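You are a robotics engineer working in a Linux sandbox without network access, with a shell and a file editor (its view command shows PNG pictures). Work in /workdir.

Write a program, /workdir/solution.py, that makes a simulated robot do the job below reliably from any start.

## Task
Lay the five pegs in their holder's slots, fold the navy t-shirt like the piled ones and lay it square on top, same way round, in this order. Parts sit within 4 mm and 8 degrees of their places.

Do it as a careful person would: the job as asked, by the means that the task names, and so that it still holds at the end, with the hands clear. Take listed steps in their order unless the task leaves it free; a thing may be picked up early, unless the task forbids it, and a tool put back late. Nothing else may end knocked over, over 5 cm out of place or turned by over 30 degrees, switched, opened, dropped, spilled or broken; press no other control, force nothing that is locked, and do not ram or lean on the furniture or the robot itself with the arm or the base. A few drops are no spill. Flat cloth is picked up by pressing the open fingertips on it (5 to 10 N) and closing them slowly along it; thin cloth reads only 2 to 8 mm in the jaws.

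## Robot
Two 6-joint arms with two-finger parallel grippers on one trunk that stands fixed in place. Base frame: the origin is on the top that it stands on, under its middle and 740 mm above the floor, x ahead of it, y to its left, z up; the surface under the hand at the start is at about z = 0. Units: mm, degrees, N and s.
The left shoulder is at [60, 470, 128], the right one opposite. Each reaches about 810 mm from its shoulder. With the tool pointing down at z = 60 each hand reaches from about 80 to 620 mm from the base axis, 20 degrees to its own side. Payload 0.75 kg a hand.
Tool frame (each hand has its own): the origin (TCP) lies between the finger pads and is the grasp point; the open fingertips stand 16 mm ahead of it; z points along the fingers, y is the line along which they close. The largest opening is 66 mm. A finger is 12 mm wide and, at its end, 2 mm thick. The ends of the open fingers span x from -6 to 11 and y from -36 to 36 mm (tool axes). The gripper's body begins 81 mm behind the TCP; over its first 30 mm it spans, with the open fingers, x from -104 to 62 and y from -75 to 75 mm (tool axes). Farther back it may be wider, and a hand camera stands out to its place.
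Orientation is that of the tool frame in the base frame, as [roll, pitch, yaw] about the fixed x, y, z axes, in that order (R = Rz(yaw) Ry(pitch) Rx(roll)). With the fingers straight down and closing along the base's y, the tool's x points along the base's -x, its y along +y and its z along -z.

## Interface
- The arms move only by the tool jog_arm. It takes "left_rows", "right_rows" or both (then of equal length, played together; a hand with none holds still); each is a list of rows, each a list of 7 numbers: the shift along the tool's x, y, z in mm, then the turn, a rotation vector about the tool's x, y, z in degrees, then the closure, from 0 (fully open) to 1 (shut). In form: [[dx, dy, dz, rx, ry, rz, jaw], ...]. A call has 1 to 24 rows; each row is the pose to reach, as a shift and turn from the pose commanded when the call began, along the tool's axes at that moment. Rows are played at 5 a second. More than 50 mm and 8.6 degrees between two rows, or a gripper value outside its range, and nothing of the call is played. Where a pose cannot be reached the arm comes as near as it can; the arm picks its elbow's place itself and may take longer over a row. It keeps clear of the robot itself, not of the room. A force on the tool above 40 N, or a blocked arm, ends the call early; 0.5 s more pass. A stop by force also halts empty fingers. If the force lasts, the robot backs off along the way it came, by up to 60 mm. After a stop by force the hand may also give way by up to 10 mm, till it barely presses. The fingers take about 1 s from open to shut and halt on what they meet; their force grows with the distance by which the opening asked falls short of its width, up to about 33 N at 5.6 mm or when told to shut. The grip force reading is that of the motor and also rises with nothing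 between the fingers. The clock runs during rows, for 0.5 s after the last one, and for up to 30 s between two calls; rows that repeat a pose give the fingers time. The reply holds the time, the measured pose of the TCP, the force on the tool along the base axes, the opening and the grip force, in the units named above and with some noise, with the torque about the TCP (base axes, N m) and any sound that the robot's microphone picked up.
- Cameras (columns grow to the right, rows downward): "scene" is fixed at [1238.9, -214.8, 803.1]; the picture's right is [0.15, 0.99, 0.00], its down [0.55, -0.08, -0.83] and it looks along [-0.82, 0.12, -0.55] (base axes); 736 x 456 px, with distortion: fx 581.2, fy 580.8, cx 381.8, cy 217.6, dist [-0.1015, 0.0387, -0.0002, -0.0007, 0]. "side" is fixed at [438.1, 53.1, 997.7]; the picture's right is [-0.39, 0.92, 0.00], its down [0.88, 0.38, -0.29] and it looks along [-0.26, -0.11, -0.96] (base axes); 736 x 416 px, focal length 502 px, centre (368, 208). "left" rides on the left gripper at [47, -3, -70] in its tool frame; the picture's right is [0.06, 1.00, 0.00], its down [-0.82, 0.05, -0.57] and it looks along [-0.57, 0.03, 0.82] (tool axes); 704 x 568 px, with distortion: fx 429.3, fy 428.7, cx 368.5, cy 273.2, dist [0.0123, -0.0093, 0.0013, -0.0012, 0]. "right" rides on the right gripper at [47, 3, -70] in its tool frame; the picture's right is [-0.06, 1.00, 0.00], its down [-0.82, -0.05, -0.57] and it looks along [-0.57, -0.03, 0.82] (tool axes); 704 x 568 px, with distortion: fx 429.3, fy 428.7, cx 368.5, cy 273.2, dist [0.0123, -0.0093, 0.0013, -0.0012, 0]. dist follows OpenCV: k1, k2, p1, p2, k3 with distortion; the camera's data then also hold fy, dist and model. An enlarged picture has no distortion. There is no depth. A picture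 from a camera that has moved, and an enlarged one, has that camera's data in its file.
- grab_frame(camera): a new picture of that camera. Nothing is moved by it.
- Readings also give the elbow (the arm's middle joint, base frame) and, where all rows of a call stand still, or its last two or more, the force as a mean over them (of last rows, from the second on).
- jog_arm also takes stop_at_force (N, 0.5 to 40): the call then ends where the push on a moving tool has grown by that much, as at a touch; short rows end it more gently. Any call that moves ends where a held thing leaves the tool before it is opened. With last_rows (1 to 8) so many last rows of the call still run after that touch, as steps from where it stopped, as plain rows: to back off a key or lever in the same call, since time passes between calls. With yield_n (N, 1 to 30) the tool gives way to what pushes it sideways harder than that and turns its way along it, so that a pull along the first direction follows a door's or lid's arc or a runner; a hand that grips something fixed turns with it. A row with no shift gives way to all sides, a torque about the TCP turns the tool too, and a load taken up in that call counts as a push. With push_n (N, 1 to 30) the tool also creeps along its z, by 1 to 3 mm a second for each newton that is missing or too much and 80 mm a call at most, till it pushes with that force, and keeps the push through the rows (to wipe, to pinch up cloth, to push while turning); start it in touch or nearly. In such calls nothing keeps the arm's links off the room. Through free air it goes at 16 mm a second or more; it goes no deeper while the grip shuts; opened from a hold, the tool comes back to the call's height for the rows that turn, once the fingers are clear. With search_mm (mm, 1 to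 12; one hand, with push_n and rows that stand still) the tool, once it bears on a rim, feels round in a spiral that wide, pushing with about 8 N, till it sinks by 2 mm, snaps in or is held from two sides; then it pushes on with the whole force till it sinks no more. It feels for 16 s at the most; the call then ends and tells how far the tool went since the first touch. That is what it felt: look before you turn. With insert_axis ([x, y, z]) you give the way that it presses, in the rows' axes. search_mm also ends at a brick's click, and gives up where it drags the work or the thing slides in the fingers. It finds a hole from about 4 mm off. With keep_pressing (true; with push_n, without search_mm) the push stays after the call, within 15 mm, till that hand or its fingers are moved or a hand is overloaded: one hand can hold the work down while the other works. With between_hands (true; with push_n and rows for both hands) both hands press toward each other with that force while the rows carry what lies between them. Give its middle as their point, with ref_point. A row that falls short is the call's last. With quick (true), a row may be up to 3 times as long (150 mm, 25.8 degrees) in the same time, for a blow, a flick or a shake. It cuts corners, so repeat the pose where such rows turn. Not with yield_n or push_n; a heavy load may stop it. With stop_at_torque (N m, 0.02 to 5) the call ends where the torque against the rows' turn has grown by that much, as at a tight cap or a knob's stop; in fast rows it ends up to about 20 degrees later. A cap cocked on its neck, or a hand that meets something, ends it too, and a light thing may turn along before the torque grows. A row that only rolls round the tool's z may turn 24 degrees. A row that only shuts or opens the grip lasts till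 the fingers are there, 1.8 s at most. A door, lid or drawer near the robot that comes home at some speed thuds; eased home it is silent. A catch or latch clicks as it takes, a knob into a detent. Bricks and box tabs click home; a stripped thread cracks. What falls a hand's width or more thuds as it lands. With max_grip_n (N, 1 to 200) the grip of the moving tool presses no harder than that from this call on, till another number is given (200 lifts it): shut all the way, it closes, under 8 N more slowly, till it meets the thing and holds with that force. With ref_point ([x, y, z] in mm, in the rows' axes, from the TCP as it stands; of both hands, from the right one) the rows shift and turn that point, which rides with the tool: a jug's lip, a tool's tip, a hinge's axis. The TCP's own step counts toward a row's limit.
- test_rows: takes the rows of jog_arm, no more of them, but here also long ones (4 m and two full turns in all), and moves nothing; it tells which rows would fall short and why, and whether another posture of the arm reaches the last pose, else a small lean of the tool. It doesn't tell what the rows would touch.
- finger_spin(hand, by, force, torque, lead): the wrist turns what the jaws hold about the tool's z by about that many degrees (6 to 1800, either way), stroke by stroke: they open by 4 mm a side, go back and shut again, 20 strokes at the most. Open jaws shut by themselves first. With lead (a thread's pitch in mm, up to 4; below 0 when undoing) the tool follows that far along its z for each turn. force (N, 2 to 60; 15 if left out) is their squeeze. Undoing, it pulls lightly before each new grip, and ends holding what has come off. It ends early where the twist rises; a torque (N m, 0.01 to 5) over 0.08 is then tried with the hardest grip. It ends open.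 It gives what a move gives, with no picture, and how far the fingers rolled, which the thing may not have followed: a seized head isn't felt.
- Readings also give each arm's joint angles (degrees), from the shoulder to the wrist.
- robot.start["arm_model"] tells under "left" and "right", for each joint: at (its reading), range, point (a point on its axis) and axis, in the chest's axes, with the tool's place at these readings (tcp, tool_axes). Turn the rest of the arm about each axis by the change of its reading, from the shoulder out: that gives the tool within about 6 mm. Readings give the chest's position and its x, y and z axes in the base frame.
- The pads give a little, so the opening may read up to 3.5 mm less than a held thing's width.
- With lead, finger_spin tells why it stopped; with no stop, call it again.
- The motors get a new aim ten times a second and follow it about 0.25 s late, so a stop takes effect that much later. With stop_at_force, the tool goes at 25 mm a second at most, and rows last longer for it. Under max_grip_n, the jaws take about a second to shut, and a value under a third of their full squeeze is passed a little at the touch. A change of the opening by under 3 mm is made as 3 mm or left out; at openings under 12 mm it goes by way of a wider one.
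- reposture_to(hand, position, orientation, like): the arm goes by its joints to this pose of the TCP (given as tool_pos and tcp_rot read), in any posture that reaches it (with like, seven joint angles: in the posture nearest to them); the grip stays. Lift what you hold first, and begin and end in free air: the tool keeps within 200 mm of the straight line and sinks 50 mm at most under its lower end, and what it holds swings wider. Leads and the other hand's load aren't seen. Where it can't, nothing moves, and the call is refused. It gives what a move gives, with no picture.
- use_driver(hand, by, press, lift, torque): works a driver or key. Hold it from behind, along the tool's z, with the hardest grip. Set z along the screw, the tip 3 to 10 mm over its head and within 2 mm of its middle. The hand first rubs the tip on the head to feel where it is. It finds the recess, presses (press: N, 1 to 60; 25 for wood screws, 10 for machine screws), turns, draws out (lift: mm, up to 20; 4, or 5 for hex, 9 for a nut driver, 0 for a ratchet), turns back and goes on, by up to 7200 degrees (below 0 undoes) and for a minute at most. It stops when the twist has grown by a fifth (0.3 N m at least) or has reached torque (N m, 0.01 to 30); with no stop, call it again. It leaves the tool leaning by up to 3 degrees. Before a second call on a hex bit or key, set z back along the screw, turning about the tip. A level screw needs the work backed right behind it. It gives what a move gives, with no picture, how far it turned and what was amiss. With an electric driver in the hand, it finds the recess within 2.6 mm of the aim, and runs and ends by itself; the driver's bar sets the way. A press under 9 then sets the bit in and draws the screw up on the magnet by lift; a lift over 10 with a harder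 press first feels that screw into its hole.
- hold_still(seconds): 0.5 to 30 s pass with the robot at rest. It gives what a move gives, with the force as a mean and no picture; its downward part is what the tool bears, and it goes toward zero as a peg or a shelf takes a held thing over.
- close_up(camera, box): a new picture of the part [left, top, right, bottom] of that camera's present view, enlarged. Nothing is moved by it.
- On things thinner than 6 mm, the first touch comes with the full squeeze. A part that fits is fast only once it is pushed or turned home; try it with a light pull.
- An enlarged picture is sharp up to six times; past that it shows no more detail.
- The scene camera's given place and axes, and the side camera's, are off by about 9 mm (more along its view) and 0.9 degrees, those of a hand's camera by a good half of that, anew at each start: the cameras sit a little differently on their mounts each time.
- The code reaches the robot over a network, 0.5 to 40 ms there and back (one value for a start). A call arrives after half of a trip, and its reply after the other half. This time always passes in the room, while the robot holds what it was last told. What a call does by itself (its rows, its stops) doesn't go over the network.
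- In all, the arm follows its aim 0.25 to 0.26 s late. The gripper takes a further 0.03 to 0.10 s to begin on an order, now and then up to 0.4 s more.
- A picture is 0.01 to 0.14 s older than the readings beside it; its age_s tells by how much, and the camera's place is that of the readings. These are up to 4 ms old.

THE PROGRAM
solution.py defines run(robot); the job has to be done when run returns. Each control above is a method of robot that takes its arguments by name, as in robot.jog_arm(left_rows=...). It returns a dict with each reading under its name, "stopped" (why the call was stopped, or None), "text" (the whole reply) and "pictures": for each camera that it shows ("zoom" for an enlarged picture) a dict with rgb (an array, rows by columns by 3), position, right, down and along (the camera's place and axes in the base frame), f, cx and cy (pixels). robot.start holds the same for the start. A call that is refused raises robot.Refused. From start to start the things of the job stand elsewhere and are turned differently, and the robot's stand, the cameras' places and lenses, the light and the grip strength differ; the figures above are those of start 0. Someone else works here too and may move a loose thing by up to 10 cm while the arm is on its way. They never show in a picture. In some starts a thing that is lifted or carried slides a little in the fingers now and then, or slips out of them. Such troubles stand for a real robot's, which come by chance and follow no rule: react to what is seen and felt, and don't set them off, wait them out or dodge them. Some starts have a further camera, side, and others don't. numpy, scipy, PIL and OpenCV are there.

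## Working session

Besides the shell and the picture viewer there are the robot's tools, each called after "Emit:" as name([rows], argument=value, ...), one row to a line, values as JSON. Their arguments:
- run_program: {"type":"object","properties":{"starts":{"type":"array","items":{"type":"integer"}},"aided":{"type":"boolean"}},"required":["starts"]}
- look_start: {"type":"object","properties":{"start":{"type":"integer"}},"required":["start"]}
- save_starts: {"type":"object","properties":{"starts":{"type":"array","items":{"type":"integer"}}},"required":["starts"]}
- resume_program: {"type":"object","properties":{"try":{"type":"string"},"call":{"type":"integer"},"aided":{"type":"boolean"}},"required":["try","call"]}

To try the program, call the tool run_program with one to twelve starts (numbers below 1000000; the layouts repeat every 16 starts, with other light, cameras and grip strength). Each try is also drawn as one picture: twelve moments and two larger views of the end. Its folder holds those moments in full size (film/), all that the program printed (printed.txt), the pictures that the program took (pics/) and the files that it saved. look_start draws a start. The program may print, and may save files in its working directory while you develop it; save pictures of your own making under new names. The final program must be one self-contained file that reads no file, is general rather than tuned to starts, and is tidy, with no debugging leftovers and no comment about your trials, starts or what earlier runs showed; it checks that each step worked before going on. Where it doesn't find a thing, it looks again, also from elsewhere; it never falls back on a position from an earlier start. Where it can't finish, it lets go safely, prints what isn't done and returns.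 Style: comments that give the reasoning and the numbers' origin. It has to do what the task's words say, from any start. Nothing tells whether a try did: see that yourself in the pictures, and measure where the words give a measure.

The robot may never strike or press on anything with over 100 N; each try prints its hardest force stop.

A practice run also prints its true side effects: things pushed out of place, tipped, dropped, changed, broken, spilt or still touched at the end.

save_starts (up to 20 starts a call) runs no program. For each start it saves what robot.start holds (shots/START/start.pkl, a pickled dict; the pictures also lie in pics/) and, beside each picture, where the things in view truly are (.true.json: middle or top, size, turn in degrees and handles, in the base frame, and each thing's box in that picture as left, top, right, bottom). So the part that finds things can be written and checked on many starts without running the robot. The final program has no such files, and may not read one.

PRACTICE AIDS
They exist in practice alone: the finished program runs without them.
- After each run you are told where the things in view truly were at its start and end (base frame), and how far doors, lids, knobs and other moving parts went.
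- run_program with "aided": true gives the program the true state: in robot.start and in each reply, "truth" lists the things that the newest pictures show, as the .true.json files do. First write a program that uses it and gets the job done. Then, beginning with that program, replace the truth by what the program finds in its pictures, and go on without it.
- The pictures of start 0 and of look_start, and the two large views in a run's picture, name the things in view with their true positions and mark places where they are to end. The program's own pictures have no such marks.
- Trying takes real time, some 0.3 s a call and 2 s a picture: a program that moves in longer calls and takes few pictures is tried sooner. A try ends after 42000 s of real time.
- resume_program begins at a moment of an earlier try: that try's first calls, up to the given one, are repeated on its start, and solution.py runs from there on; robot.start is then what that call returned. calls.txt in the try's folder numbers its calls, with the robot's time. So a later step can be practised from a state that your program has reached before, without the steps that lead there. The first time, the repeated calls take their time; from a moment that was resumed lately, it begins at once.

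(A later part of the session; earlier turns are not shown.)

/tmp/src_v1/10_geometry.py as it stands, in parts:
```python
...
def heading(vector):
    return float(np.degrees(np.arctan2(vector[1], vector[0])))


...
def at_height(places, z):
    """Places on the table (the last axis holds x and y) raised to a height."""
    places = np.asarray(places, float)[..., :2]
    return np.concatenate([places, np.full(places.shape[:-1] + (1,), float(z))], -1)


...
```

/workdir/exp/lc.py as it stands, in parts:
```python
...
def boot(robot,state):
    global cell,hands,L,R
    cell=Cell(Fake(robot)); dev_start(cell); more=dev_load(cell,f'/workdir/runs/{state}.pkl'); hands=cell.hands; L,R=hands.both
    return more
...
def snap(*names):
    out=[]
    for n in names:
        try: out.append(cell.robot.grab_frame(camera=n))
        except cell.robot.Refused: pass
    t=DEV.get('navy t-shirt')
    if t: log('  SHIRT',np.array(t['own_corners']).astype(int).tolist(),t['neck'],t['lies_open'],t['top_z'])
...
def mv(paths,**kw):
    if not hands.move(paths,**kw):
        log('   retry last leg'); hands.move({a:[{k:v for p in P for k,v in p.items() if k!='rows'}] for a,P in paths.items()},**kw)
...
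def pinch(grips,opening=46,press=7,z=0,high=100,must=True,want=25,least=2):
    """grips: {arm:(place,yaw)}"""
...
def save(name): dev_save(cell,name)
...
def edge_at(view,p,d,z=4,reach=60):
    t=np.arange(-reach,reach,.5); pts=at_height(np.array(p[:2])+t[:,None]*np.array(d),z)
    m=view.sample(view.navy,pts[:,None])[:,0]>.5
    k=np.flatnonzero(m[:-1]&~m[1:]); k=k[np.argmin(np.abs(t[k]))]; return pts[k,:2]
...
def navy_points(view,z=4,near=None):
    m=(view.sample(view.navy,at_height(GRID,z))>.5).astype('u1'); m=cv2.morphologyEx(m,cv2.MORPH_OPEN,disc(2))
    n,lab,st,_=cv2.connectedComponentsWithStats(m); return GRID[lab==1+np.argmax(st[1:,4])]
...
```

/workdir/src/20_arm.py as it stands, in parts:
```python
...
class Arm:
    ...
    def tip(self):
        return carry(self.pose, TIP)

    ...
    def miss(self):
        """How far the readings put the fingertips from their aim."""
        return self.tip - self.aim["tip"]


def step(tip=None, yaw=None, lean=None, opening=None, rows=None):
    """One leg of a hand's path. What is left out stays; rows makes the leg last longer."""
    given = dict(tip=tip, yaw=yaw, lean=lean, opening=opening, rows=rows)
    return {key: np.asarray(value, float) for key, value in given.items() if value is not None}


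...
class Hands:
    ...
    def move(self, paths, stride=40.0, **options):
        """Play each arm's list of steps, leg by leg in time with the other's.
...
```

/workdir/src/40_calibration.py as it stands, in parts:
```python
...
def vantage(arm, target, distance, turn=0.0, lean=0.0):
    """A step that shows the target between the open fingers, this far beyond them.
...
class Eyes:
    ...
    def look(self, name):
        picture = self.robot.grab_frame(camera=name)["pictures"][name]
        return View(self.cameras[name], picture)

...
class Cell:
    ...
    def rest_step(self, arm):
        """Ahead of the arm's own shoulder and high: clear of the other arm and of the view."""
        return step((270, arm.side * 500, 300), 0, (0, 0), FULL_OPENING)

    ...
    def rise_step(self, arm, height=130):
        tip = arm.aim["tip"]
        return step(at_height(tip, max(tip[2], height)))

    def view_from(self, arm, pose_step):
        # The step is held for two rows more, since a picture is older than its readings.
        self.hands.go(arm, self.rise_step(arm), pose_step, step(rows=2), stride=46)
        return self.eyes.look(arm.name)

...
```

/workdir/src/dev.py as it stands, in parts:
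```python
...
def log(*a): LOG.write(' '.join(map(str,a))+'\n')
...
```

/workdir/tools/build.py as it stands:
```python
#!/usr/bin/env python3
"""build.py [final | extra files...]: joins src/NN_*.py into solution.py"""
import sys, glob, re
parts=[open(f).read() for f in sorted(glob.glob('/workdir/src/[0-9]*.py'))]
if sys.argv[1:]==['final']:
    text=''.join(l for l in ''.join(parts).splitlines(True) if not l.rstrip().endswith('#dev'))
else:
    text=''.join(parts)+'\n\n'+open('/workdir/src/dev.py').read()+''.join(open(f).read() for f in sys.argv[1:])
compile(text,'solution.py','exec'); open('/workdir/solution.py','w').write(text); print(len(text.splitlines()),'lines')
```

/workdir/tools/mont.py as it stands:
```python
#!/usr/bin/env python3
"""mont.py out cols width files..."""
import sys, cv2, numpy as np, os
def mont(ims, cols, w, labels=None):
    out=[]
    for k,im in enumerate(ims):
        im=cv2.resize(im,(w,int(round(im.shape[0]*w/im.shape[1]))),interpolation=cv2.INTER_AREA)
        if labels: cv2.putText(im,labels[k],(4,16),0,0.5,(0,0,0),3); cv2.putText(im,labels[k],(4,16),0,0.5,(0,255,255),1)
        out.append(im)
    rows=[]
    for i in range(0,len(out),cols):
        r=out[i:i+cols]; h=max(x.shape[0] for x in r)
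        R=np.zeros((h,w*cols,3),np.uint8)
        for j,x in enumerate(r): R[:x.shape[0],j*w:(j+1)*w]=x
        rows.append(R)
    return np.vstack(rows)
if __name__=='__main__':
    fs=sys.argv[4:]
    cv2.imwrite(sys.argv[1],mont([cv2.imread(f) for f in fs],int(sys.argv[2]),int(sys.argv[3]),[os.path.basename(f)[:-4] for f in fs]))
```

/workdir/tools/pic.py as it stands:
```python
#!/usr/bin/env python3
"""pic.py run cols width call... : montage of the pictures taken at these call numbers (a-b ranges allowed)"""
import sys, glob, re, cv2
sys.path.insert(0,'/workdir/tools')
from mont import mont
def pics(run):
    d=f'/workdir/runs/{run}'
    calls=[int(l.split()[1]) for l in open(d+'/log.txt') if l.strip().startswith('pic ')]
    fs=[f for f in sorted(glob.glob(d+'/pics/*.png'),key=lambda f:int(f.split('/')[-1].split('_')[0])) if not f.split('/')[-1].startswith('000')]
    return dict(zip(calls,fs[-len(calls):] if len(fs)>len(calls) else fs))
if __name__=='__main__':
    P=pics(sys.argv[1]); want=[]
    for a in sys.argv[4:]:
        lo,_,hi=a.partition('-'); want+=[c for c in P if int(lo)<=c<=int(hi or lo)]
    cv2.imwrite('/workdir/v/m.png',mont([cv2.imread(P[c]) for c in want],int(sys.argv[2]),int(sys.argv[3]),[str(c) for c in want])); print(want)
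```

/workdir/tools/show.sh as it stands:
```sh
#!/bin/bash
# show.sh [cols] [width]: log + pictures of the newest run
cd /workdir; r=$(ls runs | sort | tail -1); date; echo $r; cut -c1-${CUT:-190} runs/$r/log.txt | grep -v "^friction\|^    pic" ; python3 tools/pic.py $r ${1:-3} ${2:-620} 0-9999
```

View /workdir/v/m.png

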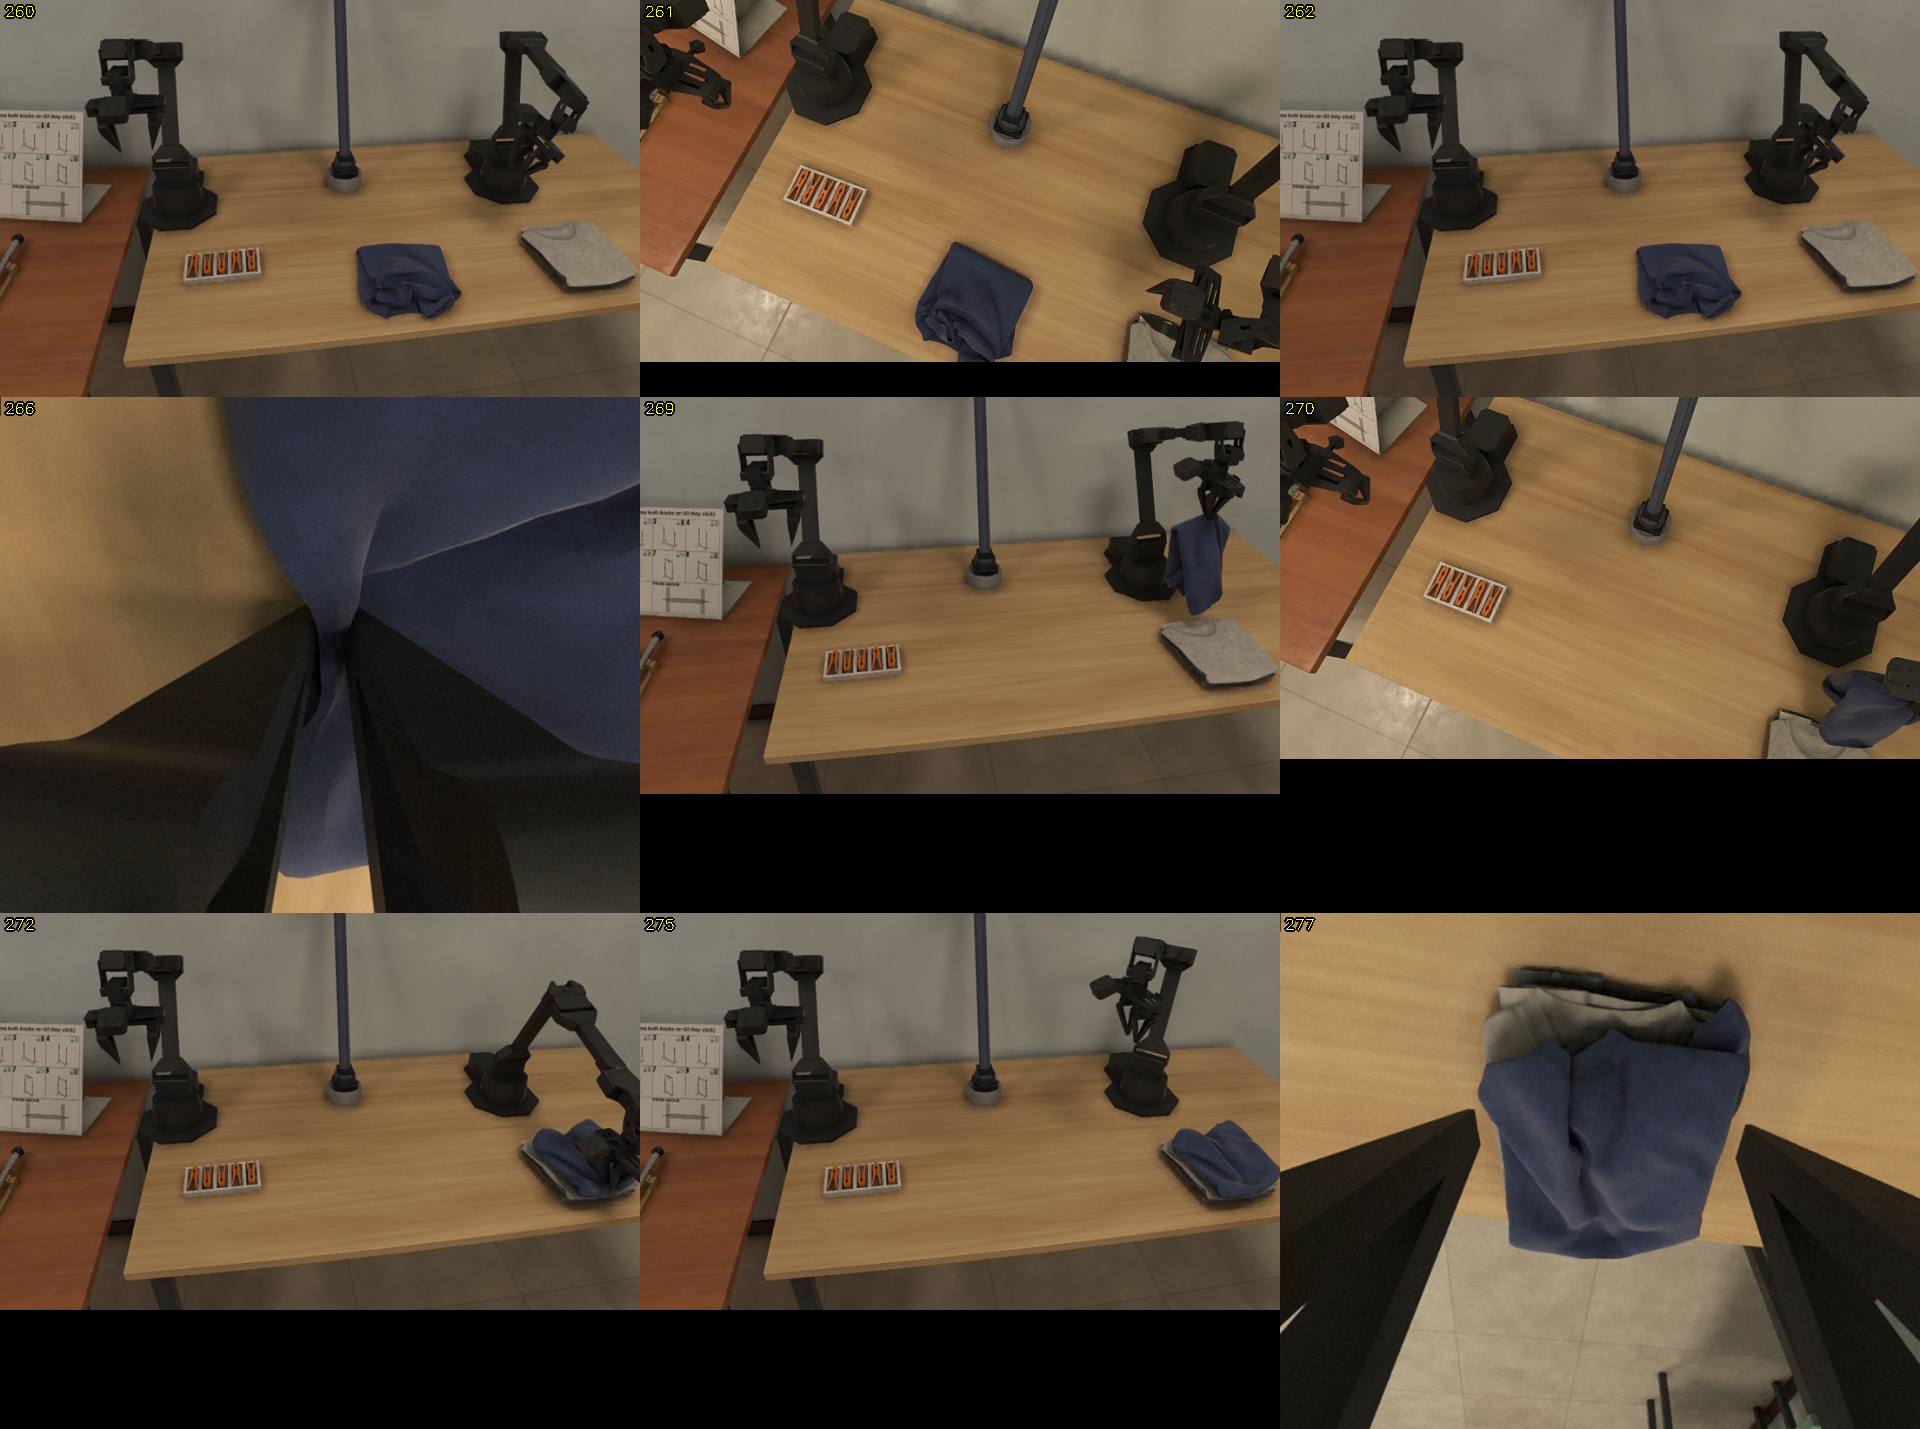

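```bash
cd /workdir
cat >> exp/lc.py <<'EOF'
def scoop(arm,edge,inward,tilt=40,opening=50,deep=26,yaw=None):
    """lower finger slides under the edge; returns"""
    d=np.array(inward,float); s,c=np.sin(np.radians(tilt)),np.cos(np.radians(tilt)); e=np.array(edge[:2],float)
    yaw=heading(d)+90 if yaw is None else yaw
    def at(along,z,w): return at_height(e+d*(along+c*w/2),z+s*w/2)
    mv({arm:[cell.rise_step(arm,110),step(at(-18,70,opening),yaw,tilt*d,opening),step(at(-18,10,opening))]},stride=46)
    mv({arm:[step(at(-14,-1,opening),rows=2)]}); log('SCOOP down',arm.miss(),arm.force)
    mv({arm:[step(at(deep,-1,opening),rows=4)]}); cell.eyes.look(arm.name)
    mv({arm:[step(at(deep,1,16),opening=16,rows=3),step(at(deep,4,0),opening=0,rows=2)]}); log('SCOOP',arm.width,arm.tip,arm.force)
EOF
cat > exp/e16.py <<'EOF'
def main(robot):
    boot(robot,'029_start0/s1')
    pinch({L:((497,152),-90),R:((495,-24),90)},opening=48,high=70,want=26); yl,yr=L.tip[1],R.tip[1]
    mv({a:[step((520,y+8,100)),step((540,y+12,195)),step((520,y+12,182)),step((443,y+12,190)),step((335,y+12,155)),step((268,y+12,75)),step((252,y+12,26))] for a,y in((L,yl+2),(R,yr-2))},stride=35); log('W',L.width,R.width)
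    snap('side')
    mv({a:[step(opening=30,rows=2),step(a.aim['tip']+(-35,0,4),rows=3),step(a.aim['tip']+(-35,0,80))] for a in(L,R)})
    mv({R:[cell.rest_step(R)],L:[step((300,350,200),0)]},stride=48)
    snap('scene','side'); save('s1')
    v=cell.eyes.look('scene'); P=navy_points(v,z=14); c=P.mean(0); e=edge_at(v,(c[0],180),(0,1),z=14); log('EDGE',c,e)
    scoop(L,e,(0,-1)); cell.eyes.look('left'); save('s2')
    mv({L:[step((380,215,35)),step((415,270,50)),step((420,330,110)),step((418,420,135),4)]},stride=25)
    snap('scene','side'); log('W',L.width); save('s3')
    mv({L:[step((416,455,110)),step((413,500,62)),step((406,592,52))]},stride=25)
    snap('scene'); mv({L:[step(L.aim['tip']+(0,-8,10),opening=26,rows=2),step(L.aim['tip']+(0,40,22)),step(L.aim['tip']+(0,40,100))]}); mv({L:[step((250,300,300),0,(0,0))]},stride=48); snap('scene')
    cell.view_from(L,vantage(L,(412,508),300)); save('s4')
EOF
python3 tools/build.py exp/lc.py exp/e16.py
```

```text
1524 lines
```

Emit:
resume_program(try="029_start0", call=253, aided=true)

```text
start 0: the program ran to its end; ended at 483 s after 27 calls; force stops 1, the hardest at 42 N; side effects: none; picture: runs/031_start0/film.png
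truly, at the start (base frame, mm): peg holder middle [325.0, -342.0, 8.0], turned -177.0 degrees; line peg middle [430.0, 59.0, 8.0], turned 112.0 degrees; line peg middle [368.0, -62.0, 8.0], turned 111.0 degrees; line peg middle [438.0, -167.0, 8.0], turned -122.0 degrees; line peg middle [212.0, 54.0, 8.0], turned -133.0 degrees; line peg middle [240.0, -16.0, 8.0], turned 10.0 degrees; navy t-shirt middle [371.0, 252.0, 26.0], its own corners (two of the hem, then the upper outer ends) [[427.0, 272.0, 6.0], [398.0, 227.0, 2.0], [363.0, 286.0, 1.0], [363.0, 106.0, 7.0]], the middle of its top edge [329.0, 216.0, 2.0], 20% lying open
truly, at the end (base frame, mm): peg holder middle [322.0, -343.0, 8.0], turned -178.0 degrees; line peg middle [319.0, -274.0, 14.0], turned 1.0 degrees; line peg middle [322.0, -377.0, 14.0], turned 2.0 degrees; line peg middle [324.0, -408.0, 14.0], turned 179.0 degrees; line peg middle [322.0, -309.0, 14.0], turned -178.0 degrees; line peg middle [321.0, -344.0, 14.0], turned 2.0 degrees; navy t-shirt middle [414.0, 509.0, 55.0], its own corners (two of the hem, then the upper outer ends) [[304.0, 518.0, 53.0], [295.0, 451.0, 58.0], [381.0, 477.0, 47.0], [403.0, 585.0, 56.0]], the middle of its top edge [351.0, 488.0, 63.0], 25% lying open; piled t-shirt middle [410.0, 541.0, 31.0], turned 95.0 degrees; piled t-shirt middle [399.0, 525.0, 10.0], turned 91.0 degrees
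```

```bash
cd /workdir && tools/show.sh 3 640 | grep -v "^    t="
```

```text
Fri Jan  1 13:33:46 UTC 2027
031_start0
PINCH 0 7.7 [('left', 2.1, array([500.2, 145.7,   7.5]), array([ 3.2, -6.3]), 26), ('right', 4.2, array([489.6,  -6.9,   6.5]), array([-5.4, 17.1]), 26)]
W 1.0 3.8
  SHIRT [[222, 90, 27], [197, 32, 19], [288, 52, 6], [320, 143, 9]] [276.0, 47.0, 53.0] 0.27 56.0
  SHIRT [[223, 92, 26], [197, 33, 17], [288, 52, 7], [321, 144, 9]] [251.0, 45.0, 35.0] 0.28 59.0
SAVED s1 after call 262
EDGE [324.5  72.4] [324.5 178. ]
SCOOP down [3.8 5.  3.5] [-11.4  18.4  25. ]
   retry last leg
SCOOP 8.4 [325.8 147.3  12.1] [ 2.5 -3.8  3.3]
SAVED s2 after call 270
  SHIRT [[317, 426, 62], [295, 354, 28], [381, 384, 34], [411, 424, 136]] [351.0, 377.0, 64.0] 0.18 168.0
W 8.0
SAVED s3 after call 273
  SHIRT [[306, 519, 55], [295, 453, 58], [381, 478, 47], [404, 586, 56]] [352.0, 490.0, 63.0] 0.24 96.0
  SHIRT [[304, 518, 53], [295, 451, 58], [381, 477, 47], [403, 585, 56]] [351.0, 488.0, 63.0] 0.25 96.0
SAVED s4 after call 280
[258, 261, 262, 263, 268, 270, 272, 273, 275, 278, 280]
```

View /workdir/v/m.png

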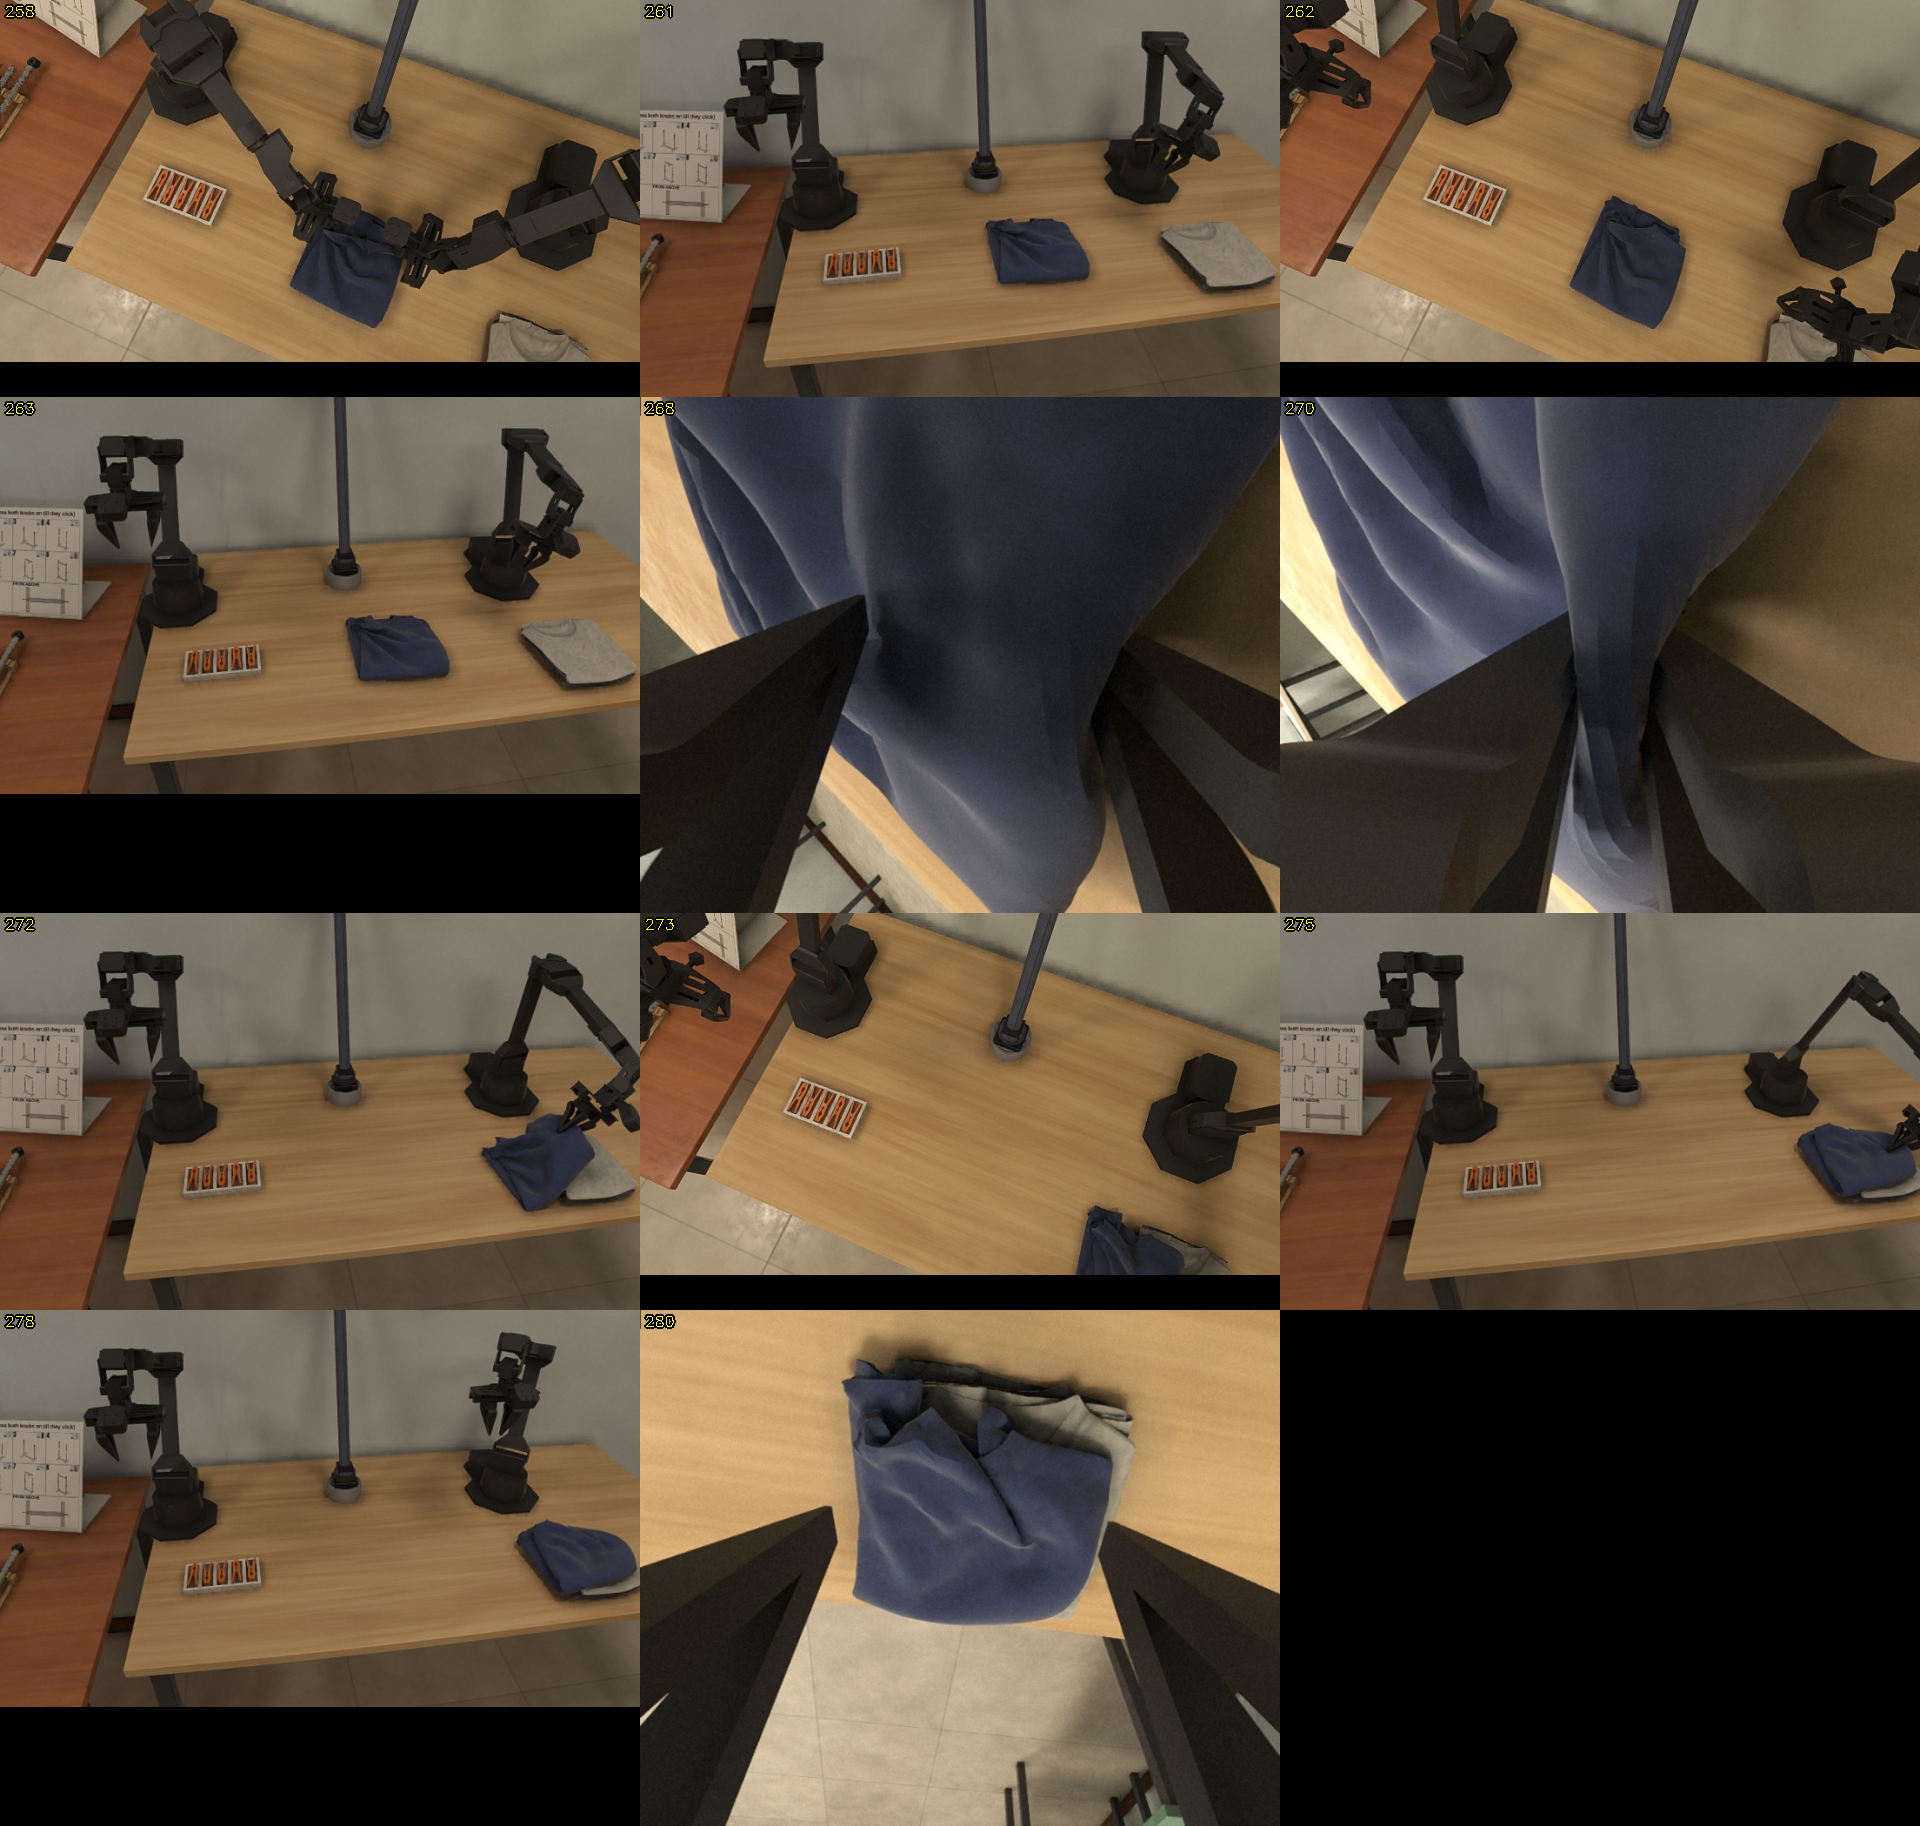

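```bash
cd /workdir
cut -c1-230 runs/031_start0/log.txt | grep "^    t=" | tail -22; ls runs/031_start0/film; python3 - <<'EOF'
import cv2,sys
sys.path.insert(0,'/workdir/tools')
from pic import pics
from mont import mont
P=pics('031_start0'); ims=[]
for c in(261,272,275,278):
    im=cv2.imread(P[c])[200:380,480:736]; ims.append(cv2.resize((255*(im/255.)**.6).astype('u1'),None,fx=3.5,fy=3.5,interpolation=cv2.INTER_CUBIC))
cv2.imwrite('/workdir/v/m.png',mont(ims,2,896,['261','272','275','278']))
EOF
```

```text
    t=445.0 w=11 #254 n=11 l tip=[495.4 153.7  13.5] miss=[-1.6  1.7 -2.5] F=[ 0.1 -0.8  1.5] w=48.3
    t=445.0 w=11 #254 n=11 r tip=[484.4 -19.   11.2] miss=[-10.6   5.   -4.8] F=[0.6 0.5 1.4] w=48.6
    t=446.3 w=21 #255 n=1 l tip=[497.6 152.8   8.3] miss=[0.6 0.8 1.3] F=[-6.1  2.1  2.4] w=48.3
    t=446.3 w=21 #255 n=1 r tip=[489.1 -17.1   7.9] miss=[-5.9  6.9  0.9] F=[-0.3  0.5  2.1] w=47.6
    t=454.0 w=106 #256 n=7 l tip=[500.2 145.7   7.5] miss=[ 3.2 -6.3  0.5] F=[-3.1  2.   8.3] w=2.1
    t=454.0 w=106 #256 n=7 r tip=[489.6  -6.9   6.5] miss=[-5.4 17.1 -0.5] F=[-4.3 -4.8  8.7] w=4.2
    t=458.6 w=146 #257 n=20 l tip=[252.  158.7  18.9] miss=[-0.  -1.1 -7.1] F=[ 0.8 -1.3  2.1] w=1.0
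    t=458.6 w=146 #257 n=20 r tip=[248.8   3.1  23.5] miss=[-3.2 -0.1 -2.5] F=[ 0.6 -1.3  2.6] w=3.8
    t=460.6 w=165 #259 n=7 l tip=[217.8 161.5 100. ] miss=[ 0.8  1.8 -6. ] F=[ 0.1  1.  -2.5] w=30.4
    t=460.6 w=165 #259 n=7 r tip=[213.7   4.8 100.2] miss=[-3.3  1.7 -5.8] F=[-0.1  0.4 -3. ] w=29.7
    t=464.0 w=174 #260 n=14 r tip=[ 274.  -495.9  303.2] miss=[4.  4.1 3.2] F=[-2.4  0.2 -2.6] w=66.1
    t=464.0 w=174 #260 n=14 l tip=[304.  349.6 196.4] miss=[ 4.  -0.4 -3.6] F=[-3.9  0.  -1.8] w=30.4
    t=466.4 w=178 #264 n=8 l tip=[327.8 179.7  22.1] miss=[ 3.3  2.8 -4. ] F=[1.1 0.2 1.3] w=50.4
    t=467.3 w=184 #265 n=2 l tip=[328.3 177.8  18.5] miss=[3.8 5.  3.5] F=[-11.4  18.4  25. ] w=50.0
    t=468.2 w=190 #266 n=4 l tip=[330.3 176.4  18.8] miss=[ 5.8 43.6  3.7] F=[ 0.9 -0.7  0.6] w=50.4 !! stopped in row 3 (left hand): the force on the tool passed its limit at 42 N (the readings are from after the stop); the comma
    t=469.2 w=197 #267 n=2 l tip=[327.9 133.4  18.9] miss=[3.4 0.5 3.8] F=[-1.9  3.8  2. ] w=50.4 !! None ['stops so far: 1, the hardest at 42 N']
    t=470.8 w=221 #269 n=5 l tip=[325.8 147.3  12.1] miss=[ 1.3 -4.7  8.1] F=[ 2.5 -3.8  3.3] w=8.4 !! None ['stops so far: 1, the hardest at 42 N']
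    t=474.4 w=290 #271 n=15 l tip=[415.9 424.  136.1] miss=[-2.1  4.   1.1] F=[-3.8 -1.8 -1.5] w=8.0 !! None ['stops so far: 1, the hardest at 42 N']
    t=476.8 w=349 #274 n=9 l tip=[409.  585.7  56.3] miss=[ 3.  -6.3  4.3] F=[-3.4 -3.9  1.8] w=8.0 !! None ['stops so far: 1, the hardest at 42 N']
    t=478.6 w=374 #276 n=6 l tip=[406.5 628.8 153.7] miss=[ 0.5 -3.2  1.7] F=[-0.7 -0.4 -2.5] w=25.5 !! None ['stops so far: 1, the hardest at 42 N']
    t=481.0 w=376 #277 n=9 l tip=[252.2 304.  303.8] miss=[2.2 4.  3.8] F=[-1.9  2.6 -2.9] w=25.5 !! None ['stops so far: 1, the hardest at 42 N']
    t=483.2 w=378 #279 n=8 l tip=[277.6 495.3 268.8] miss=[-0.2  1.8  1.8] F=[-1.  -1.8 -1. ] w=65.5 !! None ['stops so far: 1, the hardest at 42 N']
00_441s.png
01_464s.png
02_464s.png
03_464s.png
04_464s.png
05_474s.png
06_474s.png
07_477s.png
08_477s.png
09_481s.png
10_481s.png
11_483s.png
```

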